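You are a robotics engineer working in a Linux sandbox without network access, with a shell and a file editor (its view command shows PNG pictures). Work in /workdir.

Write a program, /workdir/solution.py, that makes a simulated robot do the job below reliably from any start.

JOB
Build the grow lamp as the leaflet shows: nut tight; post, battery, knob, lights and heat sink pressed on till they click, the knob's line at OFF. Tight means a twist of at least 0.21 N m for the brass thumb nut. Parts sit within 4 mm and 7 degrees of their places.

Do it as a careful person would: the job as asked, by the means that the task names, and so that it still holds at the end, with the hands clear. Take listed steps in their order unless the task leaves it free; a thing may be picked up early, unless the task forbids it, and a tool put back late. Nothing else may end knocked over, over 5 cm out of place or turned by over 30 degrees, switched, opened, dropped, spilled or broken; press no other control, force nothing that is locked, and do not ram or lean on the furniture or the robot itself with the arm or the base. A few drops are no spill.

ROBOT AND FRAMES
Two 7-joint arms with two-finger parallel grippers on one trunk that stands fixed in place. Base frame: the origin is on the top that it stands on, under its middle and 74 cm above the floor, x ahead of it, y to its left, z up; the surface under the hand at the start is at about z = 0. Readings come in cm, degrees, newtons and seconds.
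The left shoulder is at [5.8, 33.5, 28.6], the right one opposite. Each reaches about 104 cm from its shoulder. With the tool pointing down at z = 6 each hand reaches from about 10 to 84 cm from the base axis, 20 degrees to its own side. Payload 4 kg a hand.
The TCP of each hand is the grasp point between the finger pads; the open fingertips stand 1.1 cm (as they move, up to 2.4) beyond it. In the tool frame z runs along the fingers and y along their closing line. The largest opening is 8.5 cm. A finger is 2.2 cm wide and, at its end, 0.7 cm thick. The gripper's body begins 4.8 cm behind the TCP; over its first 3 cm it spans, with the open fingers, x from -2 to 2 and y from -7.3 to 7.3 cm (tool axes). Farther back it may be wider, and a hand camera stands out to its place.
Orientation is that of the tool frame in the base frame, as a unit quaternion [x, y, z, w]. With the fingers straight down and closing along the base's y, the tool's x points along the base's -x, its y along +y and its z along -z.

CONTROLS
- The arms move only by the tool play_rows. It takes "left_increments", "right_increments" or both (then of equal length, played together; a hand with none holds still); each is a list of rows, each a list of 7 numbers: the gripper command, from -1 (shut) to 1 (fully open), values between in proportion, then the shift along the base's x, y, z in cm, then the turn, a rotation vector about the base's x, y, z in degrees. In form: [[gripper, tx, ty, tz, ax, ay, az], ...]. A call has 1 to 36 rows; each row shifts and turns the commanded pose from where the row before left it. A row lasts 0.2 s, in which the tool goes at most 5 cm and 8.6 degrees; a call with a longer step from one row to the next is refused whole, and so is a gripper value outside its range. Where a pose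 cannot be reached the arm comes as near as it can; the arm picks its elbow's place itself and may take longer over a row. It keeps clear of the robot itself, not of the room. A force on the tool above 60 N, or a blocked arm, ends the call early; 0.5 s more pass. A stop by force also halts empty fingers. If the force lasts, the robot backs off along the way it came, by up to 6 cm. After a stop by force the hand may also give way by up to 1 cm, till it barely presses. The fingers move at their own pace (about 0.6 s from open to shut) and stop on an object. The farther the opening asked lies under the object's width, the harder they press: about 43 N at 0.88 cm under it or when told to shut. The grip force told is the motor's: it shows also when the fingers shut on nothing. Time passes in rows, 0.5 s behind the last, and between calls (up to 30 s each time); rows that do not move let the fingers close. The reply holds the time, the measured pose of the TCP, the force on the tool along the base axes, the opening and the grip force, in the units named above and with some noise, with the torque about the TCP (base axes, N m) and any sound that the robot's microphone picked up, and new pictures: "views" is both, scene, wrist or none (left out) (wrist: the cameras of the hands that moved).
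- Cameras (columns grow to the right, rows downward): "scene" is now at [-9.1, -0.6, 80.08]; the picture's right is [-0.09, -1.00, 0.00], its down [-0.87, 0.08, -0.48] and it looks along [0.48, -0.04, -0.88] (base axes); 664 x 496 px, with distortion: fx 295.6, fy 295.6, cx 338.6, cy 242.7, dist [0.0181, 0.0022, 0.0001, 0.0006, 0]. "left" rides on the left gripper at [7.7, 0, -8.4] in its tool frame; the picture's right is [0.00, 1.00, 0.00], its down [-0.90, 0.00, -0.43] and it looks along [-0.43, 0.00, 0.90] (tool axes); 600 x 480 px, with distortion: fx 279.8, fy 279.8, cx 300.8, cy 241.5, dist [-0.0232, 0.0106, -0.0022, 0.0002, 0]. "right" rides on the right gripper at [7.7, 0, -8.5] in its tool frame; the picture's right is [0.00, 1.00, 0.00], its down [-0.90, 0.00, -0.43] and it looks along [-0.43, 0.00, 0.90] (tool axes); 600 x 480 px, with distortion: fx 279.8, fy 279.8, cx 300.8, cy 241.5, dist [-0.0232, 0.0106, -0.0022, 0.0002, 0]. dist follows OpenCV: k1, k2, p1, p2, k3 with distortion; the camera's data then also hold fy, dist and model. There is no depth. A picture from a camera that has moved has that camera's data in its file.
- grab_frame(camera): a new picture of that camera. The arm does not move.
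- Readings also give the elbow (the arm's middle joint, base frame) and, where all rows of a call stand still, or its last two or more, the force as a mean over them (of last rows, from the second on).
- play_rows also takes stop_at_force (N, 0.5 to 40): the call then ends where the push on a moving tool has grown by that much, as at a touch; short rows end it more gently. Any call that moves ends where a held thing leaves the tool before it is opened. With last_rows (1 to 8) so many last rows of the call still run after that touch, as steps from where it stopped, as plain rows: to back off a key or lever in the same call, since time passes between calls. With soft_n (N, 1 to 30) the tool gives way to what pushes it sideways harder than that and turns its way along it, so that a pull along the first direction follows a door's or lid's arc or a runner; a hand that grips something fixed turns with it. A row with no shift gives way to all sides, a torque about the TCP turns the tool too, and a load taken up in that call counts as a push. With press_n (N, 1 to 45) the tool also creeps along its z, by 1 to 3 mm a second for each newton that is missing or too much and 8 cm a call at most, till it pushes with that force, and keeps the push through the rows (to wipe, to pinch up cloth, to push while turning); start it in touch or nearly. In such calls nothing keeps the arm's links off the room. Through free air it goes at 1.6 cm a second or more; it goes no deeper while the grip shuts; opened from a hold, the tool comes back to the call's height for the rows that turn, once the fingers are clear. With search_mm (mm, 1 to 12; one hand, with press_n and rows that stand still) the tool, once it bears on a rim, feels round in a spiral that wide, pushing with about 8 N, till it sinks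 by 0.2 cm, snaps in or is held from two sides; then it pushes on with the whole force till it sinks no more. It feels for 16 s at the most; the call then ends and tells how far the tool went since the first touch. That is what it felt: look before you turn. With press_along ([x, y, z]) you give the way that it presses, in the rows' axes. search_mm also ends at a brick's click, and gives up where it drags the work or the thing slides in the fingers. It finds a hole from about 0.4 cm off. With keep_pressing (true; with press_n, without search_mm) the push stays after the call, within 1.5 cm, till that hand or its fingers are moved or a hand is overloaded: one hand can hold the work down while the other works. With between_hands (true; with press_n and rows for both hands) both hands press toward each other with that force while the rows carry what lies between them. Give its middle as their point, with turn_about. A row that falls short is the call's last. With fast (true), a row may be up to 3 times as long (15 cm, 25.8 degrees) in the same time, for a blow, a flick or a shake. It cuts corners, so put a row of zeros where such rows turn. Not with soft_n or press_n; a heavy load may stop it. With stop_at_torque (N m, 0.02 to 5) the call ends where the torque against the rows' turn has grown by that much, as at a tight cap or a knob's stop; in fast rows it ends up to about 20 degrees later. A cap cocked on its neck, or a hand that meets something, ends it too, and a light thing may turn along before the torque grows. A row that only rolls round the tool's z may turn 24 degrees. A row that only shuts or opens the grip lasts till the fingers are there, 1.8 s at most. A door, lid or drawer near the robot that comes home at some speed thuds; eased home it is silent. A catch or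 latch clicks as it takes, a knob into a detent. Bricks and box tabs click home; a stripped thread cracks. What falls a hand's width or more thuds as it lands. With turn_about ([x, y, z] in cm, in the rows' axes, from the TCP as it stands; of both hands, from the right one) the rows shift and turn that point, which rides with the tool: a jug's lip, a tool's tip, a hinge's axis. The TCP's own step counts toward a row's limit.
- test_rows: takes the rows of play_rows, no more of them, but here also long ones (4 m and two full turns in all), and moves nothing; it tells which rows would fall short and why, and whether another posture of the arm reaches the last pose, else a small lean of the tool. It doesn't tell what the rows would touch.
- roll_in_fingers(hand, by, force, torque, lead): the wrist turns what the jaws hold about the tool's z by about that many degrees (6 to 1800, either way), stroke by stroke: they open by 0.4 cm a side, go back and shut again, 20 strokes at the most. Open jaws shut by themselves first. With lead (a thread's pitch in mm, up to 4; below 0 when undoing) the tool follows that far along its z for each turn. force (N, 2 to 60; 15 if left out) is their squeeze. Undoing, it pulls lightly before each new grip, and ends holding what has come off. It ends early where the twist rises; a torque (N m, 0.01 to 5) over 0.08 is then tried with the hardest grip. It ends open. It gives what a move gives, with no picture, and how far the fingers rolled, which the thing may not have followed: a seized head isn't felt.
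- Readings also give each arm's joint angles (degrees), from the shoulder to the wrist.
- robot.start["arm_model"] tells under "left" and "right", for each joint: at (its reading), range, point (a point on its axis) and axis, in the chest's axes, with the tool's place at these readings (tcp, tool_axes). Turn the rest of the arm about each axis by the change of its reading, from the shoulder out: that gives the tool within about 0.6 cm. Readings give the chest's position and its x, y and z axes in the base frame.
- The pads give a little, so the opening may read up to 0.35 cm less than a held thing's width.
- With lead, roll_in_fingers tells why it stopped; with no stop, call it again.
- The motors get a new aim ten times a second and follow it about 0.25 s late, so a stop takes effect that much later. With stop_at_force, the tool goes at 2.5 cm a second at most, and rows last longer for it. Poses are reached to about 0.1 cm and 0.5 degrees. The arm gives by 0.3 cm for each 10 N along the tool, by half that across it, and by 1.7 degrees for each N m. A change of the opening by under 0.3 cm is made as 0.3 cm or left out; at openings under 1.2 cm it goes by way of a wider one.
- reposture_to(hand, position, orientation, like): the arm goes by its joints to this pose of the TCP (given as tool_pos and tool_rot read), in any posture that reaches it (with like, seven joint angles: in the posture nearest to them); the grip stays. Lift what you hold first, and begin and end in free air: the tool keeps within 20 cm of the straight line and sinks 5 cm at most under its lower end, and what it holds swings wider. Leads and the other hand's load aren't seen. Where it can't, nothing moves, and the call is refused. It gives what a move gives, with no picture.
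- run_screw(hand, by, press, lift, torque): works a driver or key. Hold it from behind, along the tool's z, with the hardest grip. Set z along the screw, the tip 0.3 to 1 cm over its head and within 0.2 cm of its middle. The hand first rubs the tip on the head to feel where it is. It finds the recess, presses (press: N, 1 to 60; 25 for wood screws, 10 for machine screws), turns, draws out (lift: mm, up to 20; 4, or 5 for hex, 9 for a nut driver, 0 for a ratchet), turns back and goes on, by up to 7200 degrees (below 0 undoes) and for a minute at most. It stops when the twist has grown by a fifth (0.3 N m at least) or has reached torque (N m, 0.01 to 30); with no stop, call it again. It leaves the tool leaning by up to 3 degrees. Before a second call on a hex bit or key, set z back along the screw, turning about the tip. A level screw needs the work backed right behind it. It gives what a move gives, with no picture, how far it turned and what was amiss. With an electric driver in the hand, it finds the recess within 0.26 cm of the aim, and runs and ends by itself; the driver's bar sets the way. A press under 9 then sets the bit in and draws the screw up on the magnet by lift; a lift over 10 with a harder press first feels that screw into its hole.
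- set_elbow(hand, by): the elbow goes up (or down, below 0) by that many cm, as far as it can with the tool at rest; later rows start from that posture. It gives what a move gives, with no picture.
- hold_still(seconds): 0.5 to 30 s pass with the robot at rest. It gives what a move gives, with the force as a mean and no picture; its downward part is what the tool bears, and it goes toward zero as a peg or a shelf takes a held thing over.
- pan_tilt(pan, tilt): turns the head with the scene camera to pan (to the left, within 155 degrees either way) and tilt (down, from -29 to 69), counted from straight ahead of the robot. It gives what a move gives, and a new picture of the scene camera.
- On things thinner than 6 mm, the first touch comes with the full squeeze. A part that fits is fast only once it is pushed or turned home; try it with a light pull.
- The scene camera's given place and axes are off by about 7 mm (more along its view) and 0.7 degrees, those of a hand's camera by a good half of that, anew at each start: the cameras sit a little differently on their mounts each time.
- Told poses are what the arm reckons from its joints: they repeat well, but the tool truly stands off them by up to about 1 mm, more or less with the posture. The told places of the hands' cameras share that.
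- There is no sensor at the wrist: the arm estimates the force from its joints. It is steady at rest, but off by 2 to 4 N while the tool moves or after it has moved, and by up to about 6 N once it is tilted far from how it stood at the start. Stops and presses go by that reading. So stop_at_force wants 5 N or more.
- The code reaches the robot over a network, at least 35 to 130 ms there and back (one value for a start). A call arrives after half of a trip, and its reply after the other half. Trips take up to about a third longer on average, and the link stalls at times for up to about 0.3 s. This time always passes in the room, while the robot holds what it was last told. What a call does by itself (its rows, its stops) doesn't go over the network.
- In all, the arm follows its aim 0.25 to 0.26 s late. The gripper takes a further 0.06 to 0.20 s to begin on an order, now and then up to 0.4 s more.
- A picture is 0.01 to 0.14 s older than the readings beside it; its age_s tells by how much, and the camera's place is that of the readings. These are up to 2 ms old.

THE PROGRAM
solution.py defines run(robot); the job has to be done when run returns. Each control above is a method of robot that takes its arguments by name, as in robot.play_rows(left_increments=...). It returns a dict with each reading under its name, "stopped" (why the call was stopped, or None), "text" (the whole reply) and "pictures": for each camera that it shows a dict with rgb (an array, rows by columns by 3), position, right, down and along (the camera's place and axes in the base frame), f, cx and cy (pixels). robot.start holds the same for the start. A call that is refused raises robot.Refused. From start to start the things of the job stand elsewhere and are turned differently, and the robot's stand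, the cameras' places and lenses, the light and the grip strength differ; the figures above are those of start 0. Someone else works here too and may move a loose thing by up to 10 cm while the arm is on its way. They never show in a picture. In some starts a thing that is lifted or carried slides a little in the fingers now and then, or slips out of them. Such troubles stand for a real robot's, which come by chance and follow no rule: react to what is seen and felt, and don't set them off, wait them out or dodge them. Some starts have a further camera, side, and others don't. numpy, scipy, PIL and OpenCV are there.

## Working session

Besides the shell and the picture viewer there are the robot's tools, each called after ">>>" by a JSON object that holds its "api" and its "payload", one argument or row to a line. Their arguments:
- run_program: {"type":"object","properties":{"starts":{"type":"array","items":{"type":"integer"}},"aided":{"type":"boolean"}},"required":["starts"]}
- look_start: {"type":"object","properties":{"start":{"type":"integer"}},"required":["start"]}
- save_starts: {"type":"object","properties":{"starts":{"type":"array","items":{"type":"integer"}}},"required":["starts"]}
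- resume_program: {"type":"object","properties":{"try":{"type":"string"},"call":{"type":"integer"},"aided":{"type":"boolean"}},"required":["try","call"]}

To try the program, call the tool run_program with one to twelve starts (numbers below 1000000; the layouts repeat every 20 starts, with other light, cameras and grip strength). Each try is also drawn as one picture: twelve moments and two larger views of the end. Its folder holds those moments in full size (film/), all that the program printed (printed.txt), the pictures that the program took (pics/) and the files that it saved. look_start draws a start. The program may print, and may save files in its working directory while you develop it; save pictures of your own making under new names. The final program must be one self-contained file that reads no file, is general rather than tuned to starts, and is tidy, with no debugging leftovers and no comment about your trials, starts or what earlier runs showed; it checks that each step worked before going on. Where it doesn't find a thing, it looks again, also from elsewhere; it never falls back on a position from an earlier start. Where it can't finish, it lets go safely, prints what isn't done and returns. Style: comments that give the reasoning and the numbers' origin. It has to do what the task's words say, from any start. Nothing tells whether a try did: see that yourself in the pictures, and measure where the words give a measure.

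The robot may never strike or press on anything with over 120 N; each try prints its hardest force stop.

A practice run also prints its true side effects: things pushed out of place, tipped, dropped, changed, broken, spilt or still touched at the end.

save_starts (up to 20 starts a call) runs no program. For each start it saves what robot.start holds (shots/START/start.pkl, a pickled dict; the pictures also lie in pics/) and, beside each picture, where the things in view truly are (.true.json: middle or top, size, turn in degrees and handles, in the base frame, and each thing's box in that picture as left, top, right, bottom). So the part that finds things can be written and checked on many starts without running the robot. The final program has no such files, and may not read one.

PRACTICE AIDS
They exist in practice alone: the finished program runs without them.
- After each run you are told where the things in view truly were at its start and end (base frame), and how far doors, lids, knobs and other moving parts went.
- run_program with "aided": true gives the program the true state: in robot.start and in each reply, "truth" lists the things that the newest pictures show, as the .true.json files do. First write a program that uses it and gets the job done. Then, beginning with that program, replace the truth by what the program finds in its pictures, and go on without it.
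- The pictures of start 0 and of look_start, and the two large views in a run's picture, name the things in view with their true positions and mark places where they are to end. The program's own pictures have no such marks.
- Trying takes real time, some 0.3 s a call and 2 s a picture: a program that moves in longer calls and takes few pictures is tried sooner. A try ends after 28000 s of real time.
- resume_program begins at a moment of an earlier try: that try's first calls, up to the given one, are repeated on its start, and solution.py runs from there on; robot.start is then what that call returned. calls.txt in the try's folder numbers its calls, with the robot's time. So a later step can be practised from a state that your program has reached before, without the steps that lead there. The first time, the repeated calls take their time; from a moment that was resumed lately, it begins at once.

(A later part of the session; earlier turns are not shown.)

```bash
cd /workdir; cat src/50_arm.py src/60_scene.py
```

```text
# ---------------------------------------------------------------- the arms

UPPER_ARM, FOREARM, HAND = 42.1, 31.45, 30.95       # link lengths in arm_model
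NEAREST, FARTHEST = 25.5, 72.0      # wrist from shoulder, a little inside the elbow's range
ARMS_APART = 12.5       # between the arms' axes; the robot stops them at about 11
ARM_GIRTH = 8.0         # the links' radius, and 3 cm to spare
OPEN = 8.5
GIVE = 0.05                         # cm by which a pressing arm's order leads it, per newton


class Setback(Exception):
    """A step went wrong in a way that another look and try may mend."""


class Lost(Setback):
    """A thing was looked for all over the table, and not found."""


def yaw_and_lean(R):
    """A tool orientation as a yaw followed by a lean (a level rotation vector)."""
    lean = unit(np.cross(R[:, 2], Z)) * angle_between(-R[:, 2], Z)
    return heading((turn(-lean) @ R @ DOWN)[:, 0]), lean


def apart(A, B, cm, degrees):
    d = offset(A, B)
    return bool(np.linalg.norm(d[:3]) > cm or np.linalg.norm(d[3:]) > degrees)


class Arm:
    """One arm with its hand and camera."""

    def __init__(self, robot, side):
        self.robot, self.side, self.reply = robot, side, robot.start
        self.sign = 1 if side == 'right' else -1        # the arms are mirror images
        self.shoulder = np.array([6.0, -33.0 * self.sign, robot.start['chest position'][2]])
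        self.told_mount = inverse(self.pose) @ told_camera(robot.start['pictures'][side])
        self.mounts_read = 0
        self.correction = np.eye(4)     # the true camera in the frame of the told one
        self.gains = np.ones(3, np.float32)     # for its red, green and blue
        self.order = self.pose          # the commanded pose, to which the rows add
        self.opening = OPEN
        self.held, self.held_width = None, 0.0      # the body in the fingers
        self.clicks = 0
        self.trail = []                 # the way by which it came to its last stop
        self.rest = frame([38, -57 * self.sign, 27], aim(-150 * self.sign))     # beyond the trays
        self.neighbour = self.bones(self.rest) * [1, -1, 1]     # the other arm, at its rest
        self.corner = np.array([np.inf, -np.inf])       # of window and wall, once it is known

    @property
    def pose(self):
        R = Rotation.from_quat(self.reply[self.side + '_tool_rot']).as_matrix()
        return frame(self.reply[self.side + '_tool_pos'], R)

    @property
    def width(self):
        return self.reply[self.side + '_width']

    @property
    def upward_force(self):
        return self.reply[self.side + '_contact_force'][2]

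    @property
    def joints(self):
        return np.array(self.reply[self.side + '_joint angles'])

    @property
    def mount(self):
        return self.told_mount @ self.correction

    def polar(self, T):
        """Bearing, level distance and height of the wrist, from the shoulder."""
        d = T[:3, 3] - HAND * T[:3, 2] - self.shoulder
        return heading(d), math.hypot(d[0], d[1]), d[2]

    def twist(self, T):
        """About where the last joint stands at a pose; it ends at 175 either way."""
        return wrap(180 + self.sign * (yaw_and_lean(T[:3, :3])[0] - self.polar(T)[0]))

    def posture(self, T):
        """The joint angles of a pose with the elbow straight up."""
        bearing, out, up = self.polar(T)
        span = np.clip(math.hypot(out, up), 12, UPPER_ARM + FOREARM - 0.01)
        bend = math.acos((span ** 2 - UPPER_ARM ** 2 - FOREARM ** 2) / (2 * UPPER_ARM * FOREARM))
        dip = math.atan2(out, up) - math.asin(FOREARM * math.sin(bend) / span)
        M = (turn(bearing * Z) @ turn(math.degrees(dip + bend) * Y)).T @ T[:3, :3]
        roll = heading(M[:, 2])
        M = turn(-roll * Z) @ M
        return np.array([self.sign * bearing, math.degrees(dip), 0, math.degrees(bend), -self.sign * roll,
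                         heading(M[[2, 0], 2]), wrap(180 - self.sign * heading(M[1, [1, 0]]))])

    def bones(self, T):
        """Points along the arm's axis at a pose, from the shoulder to the gripper's body."""
        bearing, dip = self.posture(T)[:2] * [self.sign, 1]
        elbow = self.shoulder + turn(bearing * Z) @ turn(dip * Y) @ (UPPER_ARM * Z)
        joints = np.array([self.shoulder, elbow, apply(T, -HAND * Z), apply(T, -10 * Z)])
        return np.linspace(joints[:-1], joints[1:], 8).reshape(-1, 3)

    def leeway(self, T):
        """How far a pose is inside the arm's reach, and clear of the other arm and the room.
        The tool must not lean out past the forearm's line either: there the wrist turns
        over, after which the arm can hold the tool upright only with its elbow hanging."""
        span, bones = math.hypot(*self.polar(T)[1:]), self.bones(T)
        return min(span - NEAREST, FARTHEST - span, cdist(bones, self.neighbour).min() - ARMS_APART,
                   ((self.corner - bones[:, :2]) * [1, -1]).min() - ARM_GIRTH, (110 - abs(self.posture(T)[4])) / 10)

    def strain(self, T):
        """What a pose costs: nothing in the middle of the joints' ranges, more near
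        their ends or with the upper arm plumb, infinite out of reach."""
        _, out, up = self.polar(T)
        if not NEAREST <= math.hypot(out, up) <= FARTHEST or out < 12:
            return np.inf
        q, leeway = self.posture(T), self.leeway(T)
        twist = max(abs(self.twist(T)), abs(q[6]))
        if twist > 150 or abs(q[5]) > 108 or leeway < 0:
            return np.inf
        return (max(0, twist - 120) / 60 + max(0, 8 - q[1]) / 10 + max(0, 3.5 - leeway) / 5
                + max(0, 20 - abs(q[5])) / 20)

    def swing(self, A, B, bulge, straighten):
        """Poses from A to B along which the wrist circles the shoulder and the last joint
        keeps off its ends.  Midway the path bulges forward, and the tool may straighten up."""
        ends = []
        for T in (A, B):
            bearing, out, up = self.polar(T)
            yaw = bearing + self.sign * (self.twist(T) - 180)
            ends.append(np.r_[bearing, out, up, yaw, yaw_and_lean(T[:3, :3])[1]])
        change = np.abs(ends[1] - ends[0])
        steps = max((np.linalg.norm(B[:3, 3] - A[:3, 3]) + 2 * abs(bulge)) / 2.5,
                    (change[3] + np.linalg.norm(change[4:])) / 8, 18 * straighten)
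        poses = []
        for share in np.linspace(0, 1, int(steps) + 2):
            bearing, out, up, yaw, *lean = ends[0] + share * (ends[1] - ends[0])
            midway = math.sqrt(4 * share * (1 - share))
            wrist = self.shoulder + turn(bearing * Z) @ [out, 0, up] + bulge * midway * X
            poses.append(frame(wrist + HAND * turn(lean) @ -Z, turn(np.multiply(lean, 1 - straighten * midway ** 2)) @ aim(yaw)))
        return poses

    def row(self, step=np.zeros(6)):
        return [self.opening / 4.25 - 1, *map(float, step)]

    def take(self, reply):
        self.reply = reply
        self.clicks += any(line.startswith('heard') and 'snap' in line
                           for line in reply['text'].splitlines())
        return reply

    def play(self, rows, **options):
        return self.take(self.robot.play_rows(**{self.side + '_increments': rows}, **options))

    def move(self, path, step=4.5, **options):
        """Follows the poses.  Gives False if it was stopped or fell short."""
        rows, ends = [], []
        for A, B in zip([self.order] + path, path):
            d = offset(A, B)
            n = int(max(np.linalg.norm(d[:3]) / step, np.linalg.norm(d[3:]) / 8.4)) + 1
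            rows += [self.row(d / n)] * n
            ends += [nudged(A, d * (i + 1) / n) for i in range(n)]
        for i in range(0, len(rows), 36):
            stopped = self.play(rows[i:i + 36], **options)['stopped']
            goal = ends[i:i + 36][-1]
            if stopped or apart(goal, self.pose, 1.0, 4):
                self.order = self.pose
                self.trail = ends[:np.argmin([np.linalg.norm(offset(T, self.pose)) for T in ends])]
                return False
            # The arm ends some 0.3 mm off its order, anew each time; an offset that
            # lasts means that the order was misjudged, as it is after a press.
            self.order = nudged(goal, offset(goal, self.pose) * (1 if apart(goal, self.pose, 0.17, 1) else 0.25))
        return True

    def fingers(self, opening):
        self.opening = min(opening, OPEN)
        self.play([self.row()])

    def press(self, force, rows=7, **options):
        """Pushes straight down with that force, and stays pushing."""
        stopped = self.play([self.row()] * rows, press_n=float(force), press_along=[0, 0, -1], **options)['stopped']
        felt = 0 if stopped else np.clip(self.upward_force, 0, force)
        self.order = shifted(self.pose, -GIVE * felt * Z)

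    def yield_to_sides(self):
        """Takes off the sideways load that a search may leave."""
        if np.hypot(*self.reply[self.side + '_contact_force'][:2]) > 6:
            self.press(10, soft_n=4)

    def shove(self, by):
        """Orders the pressing tool that much deeper."""
        self.order = shifted(self.order, -by * Z)
        if self.play([self.row(np.r_[-by * Z, 0, 0, 0])])['stopped']:
            self.order = self.pose

    def repose(self):
        """Puts the elbow back up, with the tool ending where it is."""
        self.take(self.robot.reposture_to(
            hand=self.side, position=self.order[:3, 3].tolist(), like=self.posture(self.order).tolist(),
            orientation=Rotation.from_matrix(self.order[:3, :3]).as_quat().tolist()))

    def look(self):
        """A picture at rest.  The camera's place on the hand is averaged over all of
        them, as each reading of the tool is off by some 0.3 mm."""
        self.play([self.row()], views='wrist')
        view = View(self, self.reply)
        self.mounts_read += 1
        reading = inverse(self.pose) @ view.told
        self.told_mount = nudged(self.told_mount, offset(self.told_mount, reading) / self.mounts_read)
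        return view


# ---------------------------------------------------------------- the table and what is on it

TABLE = Body(Shape().prism((40, 0), (200, 200), -10, 0, edges=''), np.eye(4))
TRUNK = Body(Shape().prism(O, 7, 0, 70, edges='').prism((6, 33), 6, 0, 36, edges='')
             .prism((6, -33), 6, 0, 36, edges=''), np.eye(4))
CORNER = (22, -74)      # where the window behind the table meets the wall on its right, from the leaflet


def nearby(a, b, room, way=None):
    """Whether two bodies' bounding spheres come within room, or would along a way."""
    d = middle_of(b) - middle_of(a)
    if way is not None:
        d = d - max(d @ way, 0) * way
    return np.linalg.norm(d) < a.shape.radius + b.shape.radius + room


def skin_near(a, b, room, way=None):
    """The points of a's skin that may matter to b, in b's frame."""
    if a is TABLE:
        return np.zeros((0, 3))
    P = apply(inverse(b.pose) @ a.pose, a.shape.skin)
    d = P - b.shape.middle
    if way is not None:
        d = np.cross(d, way @ b.pose[:3, :3])
    return P[(d * d).sum(1) < (b.shape.radius + room) ** 2]


def crowding(mover, obstacles):
    """A cost that grows as the mover nears things, infinite where it would touch."""
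    cost = 0.0
    for other in obstacles:
        if nearby(mover, other, 1.5):
            for a, b in ((mover, other), (other, mover)):
                P = skin_near(a, b, 1.5)
                gaps = b.shape.gaps(P).min(1, initial=9)
                if gaps.min() < 0.06:
                    return np.inf
                cost += 0.5 * np.exp(-(gaps if b is other else gaps.min()) / 0.4).sum()
    return cost


def way_clear(mover, obstacles, way, margin):
    """How far the mover must go that way to be past all things by the margin."""
    need = 0.0
    for other in obstacles:
        if nearby(mover, other, 2 * margin, way):
            for a, b, w in ((mover, other, way), (other, mover, -way)):
                P = skin_near(a, b, 2 * margin, w)
                need = max(need, b.shape.way_out(P, w @ b.pose[:3, :3], margin).max(initial=0))
    return need


class Scene:
    """Where each thing was last seen, and which parts are on the lamp."""

    def __init__(self):
        self.things, self.built = {}, []
        self.corner = np.array([82, -np.inf])

    def others(self, *names):
        return [body for name, body in self.things.items() if name not in names]

    def put(self, name, body):
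        """Notes a thing's place.  What is built onto it goes along with it."""
        self.things[name] = body
        for part in self.built:
            if STEP_OF[part].on == name:
                self.put(part, Body(KINDS[part].shape, self.seat(STEP_OF[part])))

    def floor(self, points):
        """The height of the table, the tray or the foot under each point."""
        heights = np.zeros(len(points))
        for name, half, top in (('yellow tray', (12.2, 14.2), TRAY_FLOOR), ('grey tray', (12.2, 14.2), TRAY_FLOOR),
                                ('foot', (11.5, 7), DECK)):
            if name in self.things:
                heights[(np.abs(apply(inverse(self.things[name].pose), points)[:, :2]) < half).all(1)] = top
        return heights

    def ground(self, name, centre, reach):
        """Gives the places where a thing may rest within reach of the centre, by their step."""
        def places(step):
            P = np.mgrid[-reach:reach:step, -reach:reach:step, 0:1].reshape(3, -1).T
            P = P[np.hypot(P[:, 0], P[:, 1]) <= reach] + [centre[0], centre[1], 0]
            # Drip tubes lie along the wall, and look much like a lying post.
            P = P[(P[:, 0] > 2) & (P[:, 0] < self.corner[0] - 10) & (P[:, 1] > self.corner[1] + 16)]
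            if name not in STEP_OF:
                return P
            P[:, 2] = self.floor(P)
            for other, body in self.things.items():
                q = apply(inverse(body.pose), P)
                if other == 'leaflet':          # its pictures of the parts must not be taken for them
                    P = P[(q[:, 1] < 0) | (np.abs(q[:, 0]) > 21 + q[:, 1])]
                elif other in STEP_OF and other != name:
                    taken = np.linalg.norm(q - body.shape.middle, axis=1) < body.shape.radius + 1
                    taken[taken] = body.shape.gaps(q[taken] + 0.5 * body.pose[2, :3]).min(0) < 0.3
                    P = P[~taken]
            return P
        return places

    def rested(self, name):
        """A thing where it was last seen, but at the height and tilt that its support
        gives it, as a camera tells these worst."""
        body = self.things[name]
        if name not in STEP_OF:
            return on_table(body)
        if name in self.built or self.seated(name, 0.4):
            seat = self.seat(STEP_OF[name])
            if name == 'head' and 'nut' not in self.built:
                seat = seat @ frame(0.05 * Z, turn(DROOP * Y))
            R = turn_onto(body.pose[:3, 2], seat[:3, 2]) @ body.pose[:3, :3]
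            return Body(body.shape, frame((*body.pose[:2, 3], seat[2, 3]), R))
        body = squared(body, Z)
        gap = lowest(body) - self.floor(middle_of(body)[None])[0]
        return Body(body.shape, shifted(body.pose, -gap * (abs(gap) < 0.45) * Z))

    def seat(self, step):
        """The pose in which a part is to end."""
        carrier = self.things[step.on].pose
        yaw = heading((carrier if step.on == 'head' else self.things['foot'].pose)[:3, 0])
        height = {'foot': 0, 'post': DECK, 'head': DECK + STEP_OF['head'].seat[2]}[step.on]
        # The stud and the collar on it stay plumb, however the head may hang.
        above = apply(carrier, (0, 0, step.seat[2] if step.on == 'post' else 1.0 * (step.on == 'head')))
        return frame((*above[:2], height), turn(yaw * Z)) @ frame(step.seat)

    def misfit(self, name):
        """How far a part is from its seat: sideways, upward, in tilt and in heading."""
        step, T = STEP_OF[name], self.things[name].pose
        d = offset(self.seat(step), T)
        return math.hypot(d[0], d[1]), d[2], angle_between(T[:3, 2], Z), wrap(d[5], step.period) if step.period else 0

    def seated(self, name, height):
        """Whether a part stands in its seat, proud of it by no more than height."""
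        if STEP_OF[name].on not in ['foot'] + self.built:
            return False
        aside, up, tilt, _ = self.misfit(name)
        return aside < 0.45 and up < height and tilt < 7
```

```bash
cd /workdir; cat src/70_plan.py
```

```text
# ---------------------------------------------------------------- planning

OVERHEAD = 24.0         # shut fingertips clear the finished lamp (18 high) by over 3 cm
STANDOFF = 4.0          # the hand waits this far back from a part to look at it
STEEPEST = 62           # at a greater slant the hand's body meets the table
LEANS = (0, 10, -10, 20, -20, 30, -30, 45, -45, 60, -60, 75, -75, 90, -90, 105, -105, 120, -120, 135, -135,
         150, -150, 165, -165, 180)


@dataclass(eq=False)
class Plan:
    arm: Arm
    step: Step
    hold: Hold
    grasp: np.ndarray       # the tool in the part's frame
    opening: float
    goal: np.ndarray        # the pose in which the part is to be let go
    cost: float


def hand_at(T, width):
    return Body(gripper(round(min(width, OPEN), 1), True), T)


def backed(T, by):
    return shifted(T, -by * T[:3, 2])


def slant(T):
    return angle_between(T[:3, 2], -Z)


def pose_cost(arm, T, widths, obstacles):
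    """What it costs to bring the hand to a pose along its z and to work the fingers there."""
    if slant(T) > STEEPEST:
        return np.inf
    cost = max(arm.strain(T), arm.strain(backed(T, STANDOFF)), arm.strain(shifted(T, 5 * Z)))
    cost += slant(T) / 20 + max(slant(T) - 48, 0) / 10
    for width in widths:
        if cost < np.inf:
            cost += crowding(hand_at(T, width), obstacles) / len(widths)
    if cost < np.inf and way_clear(hand_at(T, max(widths)), obstacles, -T[:3, 2], 0) > 0:
        return np.inf
    return cost


def grasp_pose(hold, yaw, lean, depth, side):
    """The tool in the part's frame, with the fingertips depth past the band's middle
    and side beside it."""
    R = aim(yaw, lean)
    return frame(hold.middle + (depth - fingertip(hold.width)) * R[:, 2] + side * R[:, 0], R)


def bites(hold, lean):
    """The depths and side shifts at which the pads may take a band, each with a cost for
    the share of it that isn't well inside them.  A leaning finger has a low corner, which
    the shift brings over a flat part."""
    half, (slope, _, rise) = (hold.high - hold.low) / 2, aim(0, lean)[2]
    band = np.linspace(-half, half, 9)
    for depth in np.arange(half * abs(rise) + 0.6 * abs(slope), -0.25, -max(0.15, half / 5)):
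        for side in (0, 0.3, -0.3, 0.6, -0.6) if 0.4 < abs(slope) < 0.9 else (0,):
            inside = np.minimum(1.1 - np.abs(band * slope - side), depth - band * rise)
            if inside.max() > 0.3:          # with less, the fingertips ride over it
                yield depth, side, 2.6 * np.clip(1 - inside / 0.3, 0, 1).mean() + abs(side) / 2


def plan_move(arms, step, part, goals, obstacles, failed=(), leans=LEANS):
    """The best way to take a part and bring it to one of the goals, or None if no arm can
    do it in one grip.  Grips like the failed ones (an arm and a tool's pose each) count as worse."""
    styles, spins = [], step.spins
    starts = [part.pose @ spin for spin in spins]
    for hold, lean in itertools.product(step.holds, leans):
        for yaw in hold.yaws:
            turned = frame(R=aim(yaw, lean))
            ends = [min(poses, key=lambda T: slant(T @ turned)) for poses in (starts, goals)]
            here, there = (slant(T @ turned) for T in ends)
            for depth, side, cost in bites(hold, lean) if max(here, there) < STEEPEST else ():
                grasp = grasp_pose(hold, yaw, lean, depth, side)
                if all(lowest(hand_at(T @ grasp, hold.width)) > lowest(Body(part.shape, T)) + 0.06 for T in ends):
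                    styles.append((hold.cost + cost + (here + there) / 20, hold.cost + cost, there, hold, grasp))
    best = Plan(None, step, None, None, 0, None, np.inf)
    for least, cost, there, hold, grasp in sorted(styles, key=lambda style: style[0]):
        if least + 0.7 > best.cost:         # the floor's nearness alone costs about that
            break
        if crowding(hand_at(grasp, hold.width + 0.7), [Body(part.shape, np.eye(4))]) == np.inf:
            continue
        for arm in arms:
            taking, spin, room = np.inf, None, None
            for turned, (gap, tight) in itertools.product(spins, ((1.8, 0), (0.9, 0.5))):
                T = part.pose @ turned @ grasp
                total = cost + tight + sum(1.5 for other, P in failed if other is arm and not apart(P, T, 3, 40))
                if total + slant(T) / 20 < min(taking, best.cost - there / 20):
                    total += pose_cost(arm, T, (hold.width, hold.width + gap), obstacles)
                    if total < taking:
                        taking, spin, room = total, turned, gap
            for goal in goals:
                if taking + slant(goal @ grasp) / 20 + 0.2 < best.cost:
                    total = taking + pose_cost(arm, goal @ grasp, (hold.width, hold.width + 1.2), obstacles)
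                    if total < best.cost:
                        best = Plan(arm, step, hold, spin @ grasp, hold.width + room, goal @ inverse(spin), total)
    return best if best.arm else None


def open_to_grip(arms, step, pose, obstacles):
    """Whether a part standing on its edge can be taken from its top side, at half a slant."""
    for hold in step.holds:
        T = min((pose @ grasp_pose(hold, hold.yaws[0], lean, -0.2, 0) for lean in (45, -45)), key=slant)
        if any(pose_cost(arm, P, (hold.width + 1.2,), obstacles) < 4.2
               for arm in arms for P in (T, T @ frame(R=turn(180 * Z)))):
            return True
    return False


def plan_poke(arms, point, obstacles):
    """An arm, and a pose that sets the lowest edge of its shut fingertips on the point."""
    best = (np.inf, None, None)
    for lean in LEANS[:9]:
        for (rank, arm), yaw in itertools.product(enumerate(arms), range(0, 360, 20)):
            R = aim(yaw, lean)
            T = frame(point - fingertip(0) * R[:, 2] - np.sign(R[2, 0].round(3)) * -0.9 * R[:, 0], R)
            cost = rank + pose_cost(arm, T, (0,), obstacles) + abs(arm.twist(T) - arm.twist(arm.order)) / 300
            best = min(best, (cost, arm, T), key=lambda option: option[0])
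        if best[0] < 2 + abs(lean) / 20:
            break
    return best[1:]


def movers(arm, T):
    """The hand at a pose, and what it holds."""
    return [hand_at(T, max(arm.width, arm.opening))] + ([Body(arm.held.shape, T @ arm.held.pose)] if arm.held else [])


def in_the_open(arm, T, obstacles):
    """The first pose back from T at which the lamp's head isn't in the way up."""
    roofs = [body for body in obstacles if lowest(body) > 10]
    poses = (backed(T, by) for by in range(0, 24, 2))
    return next((P for P in poses if not any(way_clear(mover, roofs, Z, 0) for mover in movers(arm, P))), T)


def plan_route(arm, T, obstacles, walls):
    """Poses to T: straight up, over the obstacles and round the walls, and straight
    down.  A part is carried low, and round tall things rather than over them."""
    best, start, end = (np.inf, None), in_the_open(arm, arm.order, obstacles), in_the_open(arm, T, obstacles)
    for bulge, straighten in ((0, 0), (6, 0), (-6, 0), (12, 0), (-12, 0), (0, 1)):
        poses = arm.swing(start, end, bulge, straighten)
        lifts = [max(way_clear(mover, obstacles, Z, 1.3 if arm.held else 2.0) for mover in movers(arm, P)) for P in poses]
        # The arm follows a quarter of a second late and cuts corners: so it rises two
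        # poses early, sinks as many late, and waits a row at either end.
        heights = np.array([P[2, 3] for P in poses])
        tops = np.where(np.array(lifts) > 0, heights + lifts, 0)
        lifts = np.maximum(maximum_filter(tops, 5, mode='nearest') - heights, 0)
        poses = [shifted(P, lift * Z) for P, lift in zip(poses, lifts)]
        beyond = sum(arm.leeway(P) < -1 or crowding(movers(arm, P)[0], walls) == np.inf for P in poses)
        cost = lifts.mean() + abs(bulge) / 6 + 3 * straighten + 10 * beyond
        best = min(best, (cost, poses[:1] + poses + poses[-1:]), key=lambda option: option[0])
        if not beyond and (lifts.max() < 4 or not arm.held):
            break
    return [start] * 2 * apart(start, arm.order, 1, 1) + best[1] + [end] * 2 * apart(end, T, 1, 1) + [T]


def plan_view(arm, target, twist, height=OVERHEAD):
    """A pose at that height from which the camera has the target in the clear half
    of its picture, with the last joint near twist; and its cost."""
    options = []
    for lean in (0, 10, 20, 30, -10, -20):
        R = aim(heading(target - arm.shoulder) + arm.sign * (twist - 180), lean)
        ray, eye = R @ arm.mount[:3, :3] @ (0, -0.2, 1), R @ arm.mount[:3, 3]
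        T = frame(target + ray * (height + eye[2] - target[2]) / ray[2] - eye, R)
        options.append((arm.strain(T) + abs(lean) / 40, T))
    return min(options, key=lambda option: option[0])
```

```bash
cd /workdir; sed -n 1,300p src/80_job.py
```

```text
# ---------------------------------------------------------------- the job

SURE = 0.42         # true fits score 0.5 to 0.9, chance fits mostly under 0.35
# How far a thing may be from where it was last seen (three shifts, three turns):
STANDING = [0.3, 0.3, 0.03, 0.15, 0.15, 2]          # squarely on its support,
LEANING = [0.3, 0.3, 0.3, 3, 3, 3]                  # on or against something else,
HELD = [0.08, 0.06, 0.02, 0.15, 0.3, 1]             # fast in the fingers (tool axes)
MIDDLE = np.array([32.0, -4.0, 0.0])        # of the table's part between the arms
TRAY_OF = {name: 'grey tray' if name in ('head', 'heat sink') or 'light' in name else 'yellow tray' for name in KINDS}


class Builder:
    """Works with one arm at a time while the other waits at the table's side."""

    def __init__(self, robot):
        self.robot, self.scene = robot, Scene()
        self.arms = [Arm(robot, 'right'), Arm(robot, 'left')]
        self.parked = set()
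        self.grips, self.failed = [], []        # tried in this try at a step, and in earlier ones
        self.clicks_before, self.pokes, self.detours, self.fell = 0, 0, 0, False        # of the step in hand

    # ---- moving

    def obstacles(self, *but):
        return [TABLE, TRUNK] + self.scene.others(*but)

    def park(self, arm):
        if arm not in self.parked:
            self.route(arm, arm.rest)
            self.parked.add(arm)

    def travel(self, arm, T):
        for other in self.arms:
            if other is not arm:
                self.park(other)
        self.parked.discard(arm)
        self.route(arm, T)

    def route(self, arm, T):
        for attempt in range(3):
            if attempt or abs(arm.joints[2]) > 50 and arm.order[2, 3] > OVERHEAD - 1:
                # The elbow has wandered, and a joint may be at its end: mend that high up.
                arm.move([shifted(arm.order, max(OVERHEAD + 3 - arm.order[2, 3], 0) * Z)])
                self.feel(arm)
                arm.repose()
            walls = [TRUNK] + [hand_at(other.order, OPEN) for other in self.arms if other is not arm]
            if arm.move(plan_route(arm, T, self.scene.others() + [TABLE], walls), 3.0 if arm.held else 4.5):
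                return self.feel(arm)
            met = arm.reply['stopped']
            arm.move(arm.trail[:-4:-1])
            self.feel(arm)
            if met:
                break
        raise Setback('the arm did not get there')

    def feel(self, arm):
        """Checks that what the hand holds is still between its fingers."""
        if arm.held and arm.width < arm.held_width - 0.5:
            raise Setback('it slipped out of the fingers')

    # ---- seeing

    def note_blockers(self, views):
        """Tells the views which known things may hide others."""
        for view in views:
            view.blockers = self.scene.others() + ([view.arm.held] if view.arm.held else [])

    def look_at(self, arm, target, twists):
        views = []
        for twist in twists:
            cost, T = plan_view(arm, target, twist)
            if cost < np.inf:
                self.travel(arm, T)
                views.append(arm.look())
        return views

    def sweep(self, arm, turned=0):
        """Views of the middle of the table from all round, then of the arm's own side."""
        views = self.look_at(arm, MIDDLE, np.array([-125, -45, 45, 125]) + turned)
        for x, y, twist in ((31, 24, 50), (28, 33, 0), (31, 45, -40)):
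            views += self.look_at(arm, np.array([x, -y * arm.sign, 0.0]), [twist + turned])
        return views

    def find(self, name, views, centre, reach, rests=None, fallen=False):
        """Searches the views for a thing, and notes it if it is there."""
        self.note_blockers(views)
        found = search(KINDS[name], views, self.scene.ground(name, centre, reach), rests, fallen)
        if found and found[0].score > SURE:
            self.scene.put(name, found[0])
            self.scene.put(name, self.scene.rested(name))
            return True
        return False

    def survey(self):
        """Calibrates both cameras, and finds everything on the table."""
        missing = set(KINDS)
        for turned in (0, 20, -20):
            views = [view for arm in self.arms for view in self.sweep(arm, turned)]
            if 'foot' not in missing or self.find_foot(views):
                missing = self.take_stock(views, missing - {'foot'})
            if not missing:
                break
        for name in ('foot', 'post'):       # the hands must not go low among unseen tall things
            if name in missing:
                raise Lost(f'the {name} is nowhere to be seen')
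        for arm in self.arms[::-1]:
            self.calibrate_near(arm, [view for view in views if view.arm is arm])

    def find_foot(self, views):
        """Finds the foot, and by it the cameras' true places."""
        sweeps = {arm: [view for view in views if view.arm is arm] for arm in self.arms}
        for arm in self.arms:
            balance(arm, sweeps[arm])
        found = search(KINDS['foot'], [view for sweep in sweeps.values() for view in sweep[:4]],
                       self.scene.ground('foot', MIDDLE, 26))
        if found and all(calibrate(arm, found[0], sweeps[arm]) > 0.5 for arm in self.arms):
            self.scene.put('foot', appraise(found[0], views, [0.5, 0.5, 0.02, 0.02, 0.02, 2]))
        return 'foot' in self.scene.things

    def take_stock(self, views, sought):
        """Searches the views for those things.  Gives the ones that are missing still."""
        missing = {name for name, centre in (('yellow tray', (32, 27)), ('grey tray', (32, -33)), ('leaflet', (52, -4)))
                   if name in sought and not self.find(name, views, centre, 20)}
        if 'leaflet' in missing:        # it is taken to stand as near as the trays leave room for
            self.scene.put('leaflet', Body(KINDS['leaflet'].shape, frame((46, -4, 0), turn(-90 * Z))))
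        for knower in (self.scene, *self.arms):
            knower.corner = self.scene.things['leaflet'].pose[:2, 3] + CORNER
        # Large parts first, so that no piece of one is taken for a small part, and the
        # knob before the white light, from which only its line tells it.
        for name in sorted(STEP_OF, key=lambda name: -round(KINDS[name].shape.radius)):
            tray, places = self.scene.things.get(TRAY_OF[name]), []
            if tray and name in STANDS:
                places.append((apply(tray.pose, (*STANDS[name], 0)), 1.5, [UPRIGHT]))
            if tray:
                places.append((middle_of(tray), 24))
            if name in sought and not any(self.find(name, views, *place) for place in places + [(MIDDLE, 65)]):
                missing.add(name)
        return missing

    def calibrate_near(self, arm, views):
        """From one height a shift of the camera looks much like a turn of it: two views
        of the foot from as near as the work will be tell them apart."""
        foot, near = self.scene.things['foot'], []
        for twists in ((-90, -60, -120, -30), (90, 120, 60, 30))[::1 if arm.twist(arm.order) < 0 else -1]:
            poses = (plan_view(arm, foot.pose[:3, 3], twist, height)[1] for height in (9, 13) for twist in twists)
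            T = next((T for T in poses if pose_cost(arm, T, (OPEN,), self.obstacles()) < 2), None)
            if T is not None:
                self.travel(arm, T)
                near.append(arm.look())
        if near and self.follow('foot', near):
            calibrate(arm, foot, views + near)

    def look_round(self, centre, arm=None):
        """Three views of a place from above."""
        arm = arm or min(self.arms, key=lambda arm: plan_view(arm, centre, 0)[0] + 0.5 * (arm in self.parked))
        return self.look_at(arm, centre, (-90, 0, 90) if arm.twist(arm.order) < 0 else (90, 0, -90))

    def locate(self, name, arm=None):
        """Finds a thing that isn't where it was: near by first, then all over the table."""
        last, part = self.scene.things.get(name), name in STEP_OF
        if last and part and self.scene.seated(name, 2) and self.follow(name, self.look_round(middle_of(last), arm)):
            return
        if last:
            centre = middle_of(last) * [1, 1, 0]
            if self.find(name, self.look_round(centre, arm), centre, 22, fallen=part):
                return
        for turned in (10, -20):
            views = [view for arm in ([arm] if arm else self.arms) for view in self.sweep(arm, turned)]
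            if self.find(name, views, MIDDLE, 65, fallen=part):
                return
        raise Lost(f'the {name} is nowhere to be seen')

    def follow(self, name, views):
        """Fits a thing anew from where it was.  Gives whether it is there still."""
        self.note_blockers(views)
        last, fixed = self.scene.rested(name), name == 'foot' or name in self.scene.built
        body = refit(last, views, (STANDING,) if fixed else (STANDING, LEANING))
        if name == 'nut':
            body = max(body, appraise(rolled(last, 180), views, STANDING), key=score_of)
        if body.score > SURE:
            self.scene.put(name, body)
        return body.score > SURE

    def follow_held(self, arm, views):
        """Measures how the part lies in the fingers.  One camera tells its depth and tilt
        less well than the table did on which it stood, so these stand unless it has slid:
        that is downward, and only a long part also swings."""
        self.feel(arm)
        self.note_blockers(views)
        held, down = arm.held, -views[-1].tool[2, :3] * [1, 0, 1]
        long = held.shape.radius > 5
        slid = [0.1 + 0.3 * abs(down[0]), 0.06, 0.1 + 0.3 * abs(down[2]), 0.3, 3 if long else 0.5, 2]
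        best = refit(held, views, (HELD, slid))
        if best.score < max(SURE, 0.7 * held.score):
            pivot = frame(Z * (fingertip(arm.width) - 0.5))
            for drop, tilt in itertools.product((0, 0.5, 1.0, 1.5), (0, -7, 7, -15, 15, -25, 25) if long else (0,)):
                T = shifted(pivot @ frame(R=turn(tilt * Y)) @ inverse(pivot) @ held.pose, drop * down)
                other = appraise(Body(held.shape, T, True), views, slid)
                if other.score > 1.15 * best.score + 0.04:
                    best = other
        if best.score > 0.3:
            arm.held = best

    # ---- taking and leaving

    def resting_poses(self, name, part, rests):
        """Poses in which a part may be left, for each free place, nearest first: one in easy
        reach, with room for the hand."""
        shape, obstacles, room = part.shape, self.obstacles(name), Shape().prism(O, 5.5, 0.15, 30, edges='')
        turns = [turn(yaw * Z) @ turn(rest) for rest in rests for yaw in range(0, 360, 20)]
        given = []
        for p in sorted(self.scene.ground(name, MIDDLE, 42)(3.0), key=lambda p: np.linalg.norm(p - middle_of(part))):
            if (16 < p[0] < 46 and p[2] < DECK and all(np.linalg.norm(p - other) > 8 for other in given)
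                    and any(arm.leeway(frame(p + 3 * Z, DOWN)) > 4 for arm in self.arms)
                    and crowding(Body(room, frame(p)), obstacles) < np.inf):
                poses = [laid(shape, R, p) for R in turns]
                poses = [T for T in poses if not way_clear(Body(shape, shifted(T, 1.2 * Z)), obstacles, Z, 1.0)]
                if poses:
                    given.append(p)
                    yield poses

    def choose(self, step):
        """A plan to seat the part, or to leave it somewhere from where that is easier;
        and whether it is the first of these."""
        part, obstacles = self.scene.things[step.part], self.obstacles(step.part)
        upright, overturned = part.pose[2, 2] > 0.7, part.pose[2, 2] < -0.5
        goals = [shifted(self.scene.seat(step), step.proud * Z) @ spin for spin in step.spins]
        plan = None
        if upright or step.part != 'knob':          # a lying knob doesn't show its line
            leans = (0,) if step.part == 'nut' else LEANS       # the wrist must spin the nut about its axis
            plan = plan_move(self.arms, step, part, goals, obstacles, self.failed, leans)
        # A part goes in best from an upright grip, but the post would hardly stand on the table.
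        if plan and (upright and (plan.cost < 6.5 or self.detours) or step.part == 'post' or self.detours > 3):
            return plan, True
        # One grip turns a part by a quarter.  So one that is overturned, or lies with its top
        # side hemmed in, is first laid on its edge with that side open to the next grip.
        stand, awkward = ATILT if step.part in SQUAT and not upright else (UPRIGHT,), []
        for rests in [stand] if upright else [ON_EDGE, (UPSIDE_DOWN,)] if overturned else [stand, ON_EDGE]:
            for goals in itertools.islice(self.resting_poses(step.part, part, rests), 10 if rests is ON_EDGE else 4):
                if rests is ON_EDGE:
                    goals = [goal for goal in goals if open_to_grip(self.arms, step, goal, obstacles)]
                detour = goals and plan_move(self.arms, step.unmarked, part, goals, obstacles, self.failed)
                if detour and (not plan or detour.cost < plan.cost + 2 if upright else detour.cost < 8.5 or self.detours):
                    return detour, False
                awkward += [detour] * bool(detour)
        if not plan and not awkward:
            raise Setback('no grip reaches it')
        return (plan, True) if plan else (min(awkward, key=lambda detour: detour.cost), False)

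    def grip(self, plan):
        """Shuts the fingers on the part.  Gives False if it wasn't where it had been planned for."""
        arm, name, things = plan.arm, plan.step.part, self.scene.things
        planned = things[name].pose
        arm.opening = min(plan.opening, OPEN)
        self.grips.append((arm, planned @ plan.grasp))
        self.travel(arm, backed(planned @ plan.grasp, STANDOFF))
        views = [arm.look()]
        if not self.follow(name, views):
            self.locate(name)
            return False
        seen = things[name].pose
        if not plan.step.period:        # a round part may be taken at any heading
            seen = frame(seen[:3, 3], turn_onto(planned[:3, 2], seen[:3, 2]) @ planned[:3, :3])
        if apart(planned @ plan.grasp, seen @ plan.grasp, 0.7, 12):
            return False
        T = seen @ plan.grasp
        if not arm.move([backed(T, STANDOFF), T], 1.0, stop_at_force=10):
            arm.move([backed(arm.order, 0.2)])
        views.append(arm.look())
        there = self.follow(name, views[1:]) and self.follow(name, views)
        held = inverse(views[1].tool) @ things[name].pose
        aim_error = apply(held, plan.hold.middle) - apply(inverse(plan.grasp), plan.hold.middle)
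        if not there or np.abs(aim_error).max() > 0.45:
            arm.move([backed(arm.order, STANDOFF)], 2.0)
            self.locate(name)
            raise Setback('it is not between the fingers')
        if np.abs(aim_error[:2]).max() > 0.08:
            aim_error[2] = 0
            arm.move([shifted(arm.order, arm.order[:3, :3] @ aim_error)])
            held = shifted(held, -aim_error)
        arm.fingers(0)
        if not -0.4 < arm.width - plan.hold.width < 0.25:
            self.let_go(arm, plan.opening)
            self.locate(name)
            raise Setback('the fingers missed it')
        held = shifted(held, -apply(held, plan.hold.middle)[1] * Y)
        arm.held, arm.held_width = squared(Body(things.pop(name).shape, held, True), Y), arm.width
        return True

    def let_go(self, arm, opening):
        arm.fingers(opening)
        arm.held = None
        # The first row takes back what a press has left of its push.
        arm.move([arm.pose, backed(arm.pose, 1.0), backed(arm.pose, STANDOFF)], 2.5)

    def set_down(self, arm, step, goal, T):
        """Leaves the held part at the goal, with the tool at about T."""
        self.travel(arm, shifted(self.tool_for(arm, step, T, goal), 2 * Z))
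```

```bash
cd /workdir; sed -n 300,600p src/80_job.py
```

```text
        self.travel(arm, shifted(self.tool_for(arm, step, T, goal), 2 * Z))
        self.follow_held(arm, [arm.look()])
        T = self.tool_for(arm, step, T, goal)
        arm.move([shifted(T, 1.5 * Z), shifted(T, 0.3 * Z)], 1.0, stop_at_force=12)
        self.touch_down(arm, 6)
        part = Body(arm.held.shape, frame(arm.pose[:3, 3], T[:3, :3]) @ arm.held.pose)
        self.scene.put(step.part, settled(part) if goal[2, 2] > 0.8 else part)
        self.let_go(arm, arm.width + 1.6)

    def put_away(self, arm, step):
        """Leaves the held part at a free place, upright if the grip allows it."""
        part, rests, options = Body(arm.held.shape, arm.pose @ arm.held.pose), KINDS[step.part].rests, []
        for goals in self.resting_poses(step.part, part, rests + (ON_END,)):
            for goal in goals:
                T = goal @ inverse(arm.held.pose)
                cost = pose_cost(arm, T, (arm.width, arm.width + 1.6), self.obstacles())
                options += [(cost + 3 * (1 - goal[2, 2]), goal, T)] * bool(cost < np.inf)
            if any(cost < 8 for cost, _, _ in options):
                break
        if not options:
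            raise Setback('there is no place to leave it')
        self.set_down(arm, step.unmarked, *min(options, key=lambda option: option[0])[1:])

    # ---- fitting a part

    def tool_for(self, arm, step, near, goal=None):
        """The tool's pose that brings the held part to the goal (its seat, if none is
        given), closest to the given one."""
        goal, held = self.scene.seat(step) if goal is None else goal, near @ arm.held.pose
        if step.period:
            goal = min((goal @ spin for spin in step.spins), key=lambda T: np.linalg.norm(offset(held, T)[3:]))
        else:
            goal = frame(goal[:3, 3], turn_onto(held[:3, 2], goal[:3, 2]) @ held[:3, :3])
        return goal @ inverse(arm.held.pose)

    def line_up(self, arm, step, T):
        """Brings the held part over its seat, by pictures that show both.  The first is
        taken from the side, as the part may hide the seat from above."""
        hover, views = (step.entry + 0.9) * Z, []
        for _ in range(7):
            T = self.tool_for(arm, step, T)
            if not views:
                asides = [shifted(T, hover + Z + side * T[:3, 1]) for side in (3.5, -3.5, 0)]
                self.travel(arm, min(asides, key=lambda P: arm.strain(P) + 3 * (P is asides[2])
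                                     + way_clear(hand_at(P, arm.width), self.obstacles(), Z, 1)))
            else:
                arm.move([shifted(T, hover + 0.5 * Z)] * (len(views) == 1) + [shifted(T, hover)], 1.5)
            views.append(arm.look())
            self.follow_held(arm, views[-2:])
            if not self.follow(step.on, views):
                self.locate('foot', arm)
                views = []
                continue
            T = self.tool_for(arm, step, T)
            if len(views) > 1 and not apart(views[-1].tool @ arm.held.pose, shifted(T, hover) @ arm.held.pose,
                                            0.05 + 0.05 * len(views), 1.5):
                return T
        raise Setback(f'it does not come over its seat on the {step.on}')

    def bear_down(self, arm, force):
        """Presses down till the tool sinks no more."""
        for _ in range(4):
            z = arm.pose[2, 3]
            arm.press(force)
            if z - arm.pose[2, 3] < 0.25 or arm.reply['stopped']:
                break
        self.feel(arm)

    def touch_down(self, arm, force):
        """The same from free air, where a slanting tool may feel up to 6 N already."""
        self.bear_down(arm, force + np.clip(arm.upward_force - 1, 0, 5))

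    def insert(self, arm, step, T):
        """Lowers the part into its seat with a light push."""
        for _ in range(2):
            T = self.line_up(arm, step, T)
            arm.move([shifted(T, (step.entry + 0.15) * Z)], 1.0, stop_at_force=15)
            self.touch_down(arm, 8)
            if arm.pose[2, 3] - T[2, 3] > step.lodged and not self.clicked():
                arm.press(12, search_mm=3)
                arm.yield_to_sides()
                self.bear_down(arm, 10)
            height = arm.pose[2, 3] - T[2, 3]
            if height < step.lodged or self.clicked():
                if height > step.proud + 0.25 and not step.clicks:
                    self.bear_down(arm, 16)
                return
            arm.move([arm.pose, shifted(arm.pose, (step.entry + 1) * Z)], 1.0)
        raise Setback('it does not go in')

    def clicked(self):
        return sum(arm.clicks for arm in self.arms) > self.clicks_before

    def press_home(self, arm, forces):
        for force in forces:
            if not self.clicked():
                arm.press(force)

    def poke(self, name):
        """Presses a part home with the shut fingertips, which can't slide on it as a grip does."""
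        body = self.scene.things[name]
        top = apply(body.pose, (0, 0, body.shape.corners[:, 2].max()))
        arm, T = plan_poke(sorted(self.arms, key=lambda arm: arm in self.parked), top + 0.2 * Z, self.obstacles(name))
        self.pokes += 1
        if arm is None:
            raise Setback('no finger reaches it')
        arm.opening = 0
        self.travel(arm, shifted(T, 2.5 * Z))
        arm.move([shifted(T, 0.4 * Z)], 1.0, stop_at_force=12)
        self.touch_down(arm, 10)
        self.press_home(arm, (22, 32, 40, 45))
        for _ in range(2):      # the force is read up to 4 N high, and a tight fit takes 45: add 5 N at a time
            if not self.clicked():
                arm.shove(5 * GIVE)
        arm.move([arm.pose, shifted(arm.pose, STANDOFF * Z)], 3.0)

    def tighten(self, arm):
        """Spins the nut down its 1.25 mm thread, six turns in all.  Asks for 0.35 N m, well
        over the 0.21 that count as tight, and well under the 0.6 at which the pads slip."""
        arm.held = None
        for torque in (0.35,) * 4 + (0.27,):
            z = arm.pose[2, 3]
            stopped = arm.take(self.robot.roll_in_fingers(
                hand=arm.side, by=1080, force=15, torque=torque, lead=1.25))['stopped']
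            if stopped or arm.pose[2, 3] > z + 0.1:
                break
        arm.order, arm.opening = arm.pose, arm.width
        return 'twist' in (stopped or '')

    def release(self, arm, step):
        """Lets go of a part in its seat, and makes it fast if the grip can.  Gives whether it is."""
        name, width = step.part, arm.held_width
        if step.clicks and slant(arm.pose) < 25:
            # Above some 30 N a part slides in the fingers; on the post they bear on its collar.
            self.press_home(arm, (18, 28, 38, 45) if width < 1.5 else (18, 28))
        self.feel(arm)
        self.scene.put(name, Body(arm.held.shape, self.tool_for(arm, step, arm.pose) @ arm.held.pose))
        fast = self.tighten(arm) if name == 'nut' else self.clicked() or not step.clicks
        self.let_go(arm, width + 1.3)
        return fast

    def inspect(self, step):
        """Checks in pictures that a part sits in its seat; if it isn't there, finds it."""
        arm = next(arm for arm in self.arms if arm not in self.parked)
        for look in range(3):
            views = self.look_round(self.scene.seat(step)[:3, 3], arm) if look else [arm.look()]
            there, seen = self.follow(step.on, views), self.follow(step.part, views)
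            if seen and self.scene.seated(step.part, 0.35):
                return
            if look and (there or seen):
                break
            if look == 1:       # the lamp has been moved, and the part may have gone with it
                self.locate('foot', arm)
                self.scene.put(step.part, Body(KINDS[step.part].shape, self.scene.seat(step)))
        if not seen:
            self.locate(step.part)
        raise Setback('it does not sit in its seat')

    def turn_in_seat(self, step):
        """Takes a part again without lifting it, to tighten the nut or to set the knob."""
        part = self.scene.things[step.part]
        goals = [self.scene.seat(step) @ spin for spin in step.spins]
        plan = plan_move(self.arms, step, part, goals, self.obstacles(step.part), self.failed, (0,))
        if not plan:
            raise Setback('no grip reaches it')
        if not self.grip(plan):
            return False
        if step.period:
            arm = plan.arm
            arm.move([frame(arm.order[:3, 3], self.tool_for(arm, step, arm.order)[:3, :3])], stop_at_torque=0.5)
        return self.release(plan.arm, step)

    def mount(self, step):
        """One try at a step.  Gives True when the part is in its seat and fast."""
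        name = step.part
        if name not in self.scene.things:
            self.locate(name)
        in_seat = self.scene.seated(name, step.lodged)
        if not in_seat or not (name == 'nut' or self.clicked() or step.clicks and self.pokes < 2):
            self.clicks_before, self.pokes = sum(arm.clicks for arm in self.arms), 0
            plan, direct = self.choose(step)
            if not self.grip(plan):
                return False
            arm = plan.arm
            arm.move([shifted(arm.order, 1.0 * Z)], 1.0)
            self.follow_held(arm, [arm.look()])
            if not direct:
                self.set_down(arm, plan.step, plan.goal, plan.goal @ plan.grasp)
                self.detours += 1
                return False
            self.insert(arm, step, plan.goal @ plan.grasp)
            fast = self.release(arm, step)
        elif name == 'nut' or name == 'knob' and self.clicked():
            fast = self.turn_in_seat(step)
        else:
            fast = False
        if step.clicks and not self.clicked():
            self.poke(name)
        self.inspect(step)
        if not (fast or self.clicked()):
            if name == 'battery':       # its top and bottom look alike, but it clicks only the right way up
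                self.scene.put(name, rolled(self.scene.things[name], 180))
            raise Setback('it is not fast')
        if name == 'knob' and abs(self.scene.misfit(name)[3]) > 4.5:
            raise Setback('its line is not at OFF')
        return True

    def recover(self, step):
        """After a setback: nothing in the hands, and the part's place known."""
        for arm in self.arms:
            if arm.held and arm.width > arm.held_width - 0.5:
                self.put_away(arm, step)
            elif arm.held:
                self.scene.put(step.part, Body(arm.held.shape, arm.pose @ arm.held.pose))
                arm.held, self.fell = None, True
                arm.move([arm.pose, shifted(arm.pose, 3 * Z)])
                arm.opening = OPEN
                self.locate(step.part)

    def complete(self, step):
        """Tries a step till it is done."""
        self.failed, self.pokes, self.detours, self.fell = [], 0, 0, False
        self.clicks_before, losses = sum(arm.clicks for arm in self.arms), 0
        for _ in range(12):
            self.grips = []
            try:
                self.recover(step)
                if self.mount(step):
                    return self.scene.built.append(step.part)
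            except (Setback, self.robot.Refused) as setback:
                print(f'{step.part}: {setback}')
                self.failed += self.grips
                losses += isinstance(setback, Lost)
                if losses > 1:
                    break
        raise Setback(f'the {step.part} could not be put on')

    def check_saucer(self):
        """The saucer only lies in its ring, with 0.2 cm of play: what fell may have knocked it out."""
        step = STEP_OF['saucer']
        views = self.look_round(self.scene.seat(step)[:3, 3])
        self.follow('foot', views)
        self.scene.built.remove('saucer')
        if self.follow('saucer', views) and self.scene.seated('saucer', 0.25) and self.scene.misfit('saucer')[0] < 0.3:
            self.scene.built.append('saucer')
        else:
            self.complete(step)

    def build(self):
        self.survey()
        for step in STEPS:
            self.complete(step)
            if self.fell and step.part != 'saucer':
                self.check_saucer()

    def finish(self):
        """Leaves both hands empty and clear of the work."""
        for arm in sorted(self.arms, key=lambda arm: not arm.held):
            try:
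                if arm.held:
                    self.give_up(arm)
                self.park(arm)
            except (Setback, self.robot.Refused) as trouble:
                print(f'The {arm.side} arm is not parked: {trouble}.')

    def give_up(self, arm):
        """Lets go of a part for good: at a free place, or else on whatever is under it."""
        try:
            self.put_away(arm, next(step for step in STEPS if KINDS[step.part].shape is arm.held.shape))
        except (Setback, self.robot.Refused):
            if arm.width > arm.held_width - 0.5:
                depth = min(lowest(mover) for mover in movers(arm, arm.order))
                arm.move([shifted(arm.order, -depth * Z)], 0.5, stop_at_force=7)
            self.let_go(arm, arm.width + 1.6)


def run(robot):
    builder = Builder(robot)
    try:
        builder.build()
    except (Setback, robot.Refused) as trouble:
        print(f'Stopped: {trouble}.')
    builder.finish()
    missing = [step.part for step in STEPS if step.part not in builder.scene.built]
    print('Not done: ' + ', '.join(missing) if missing else 'The lamp is built.')
```

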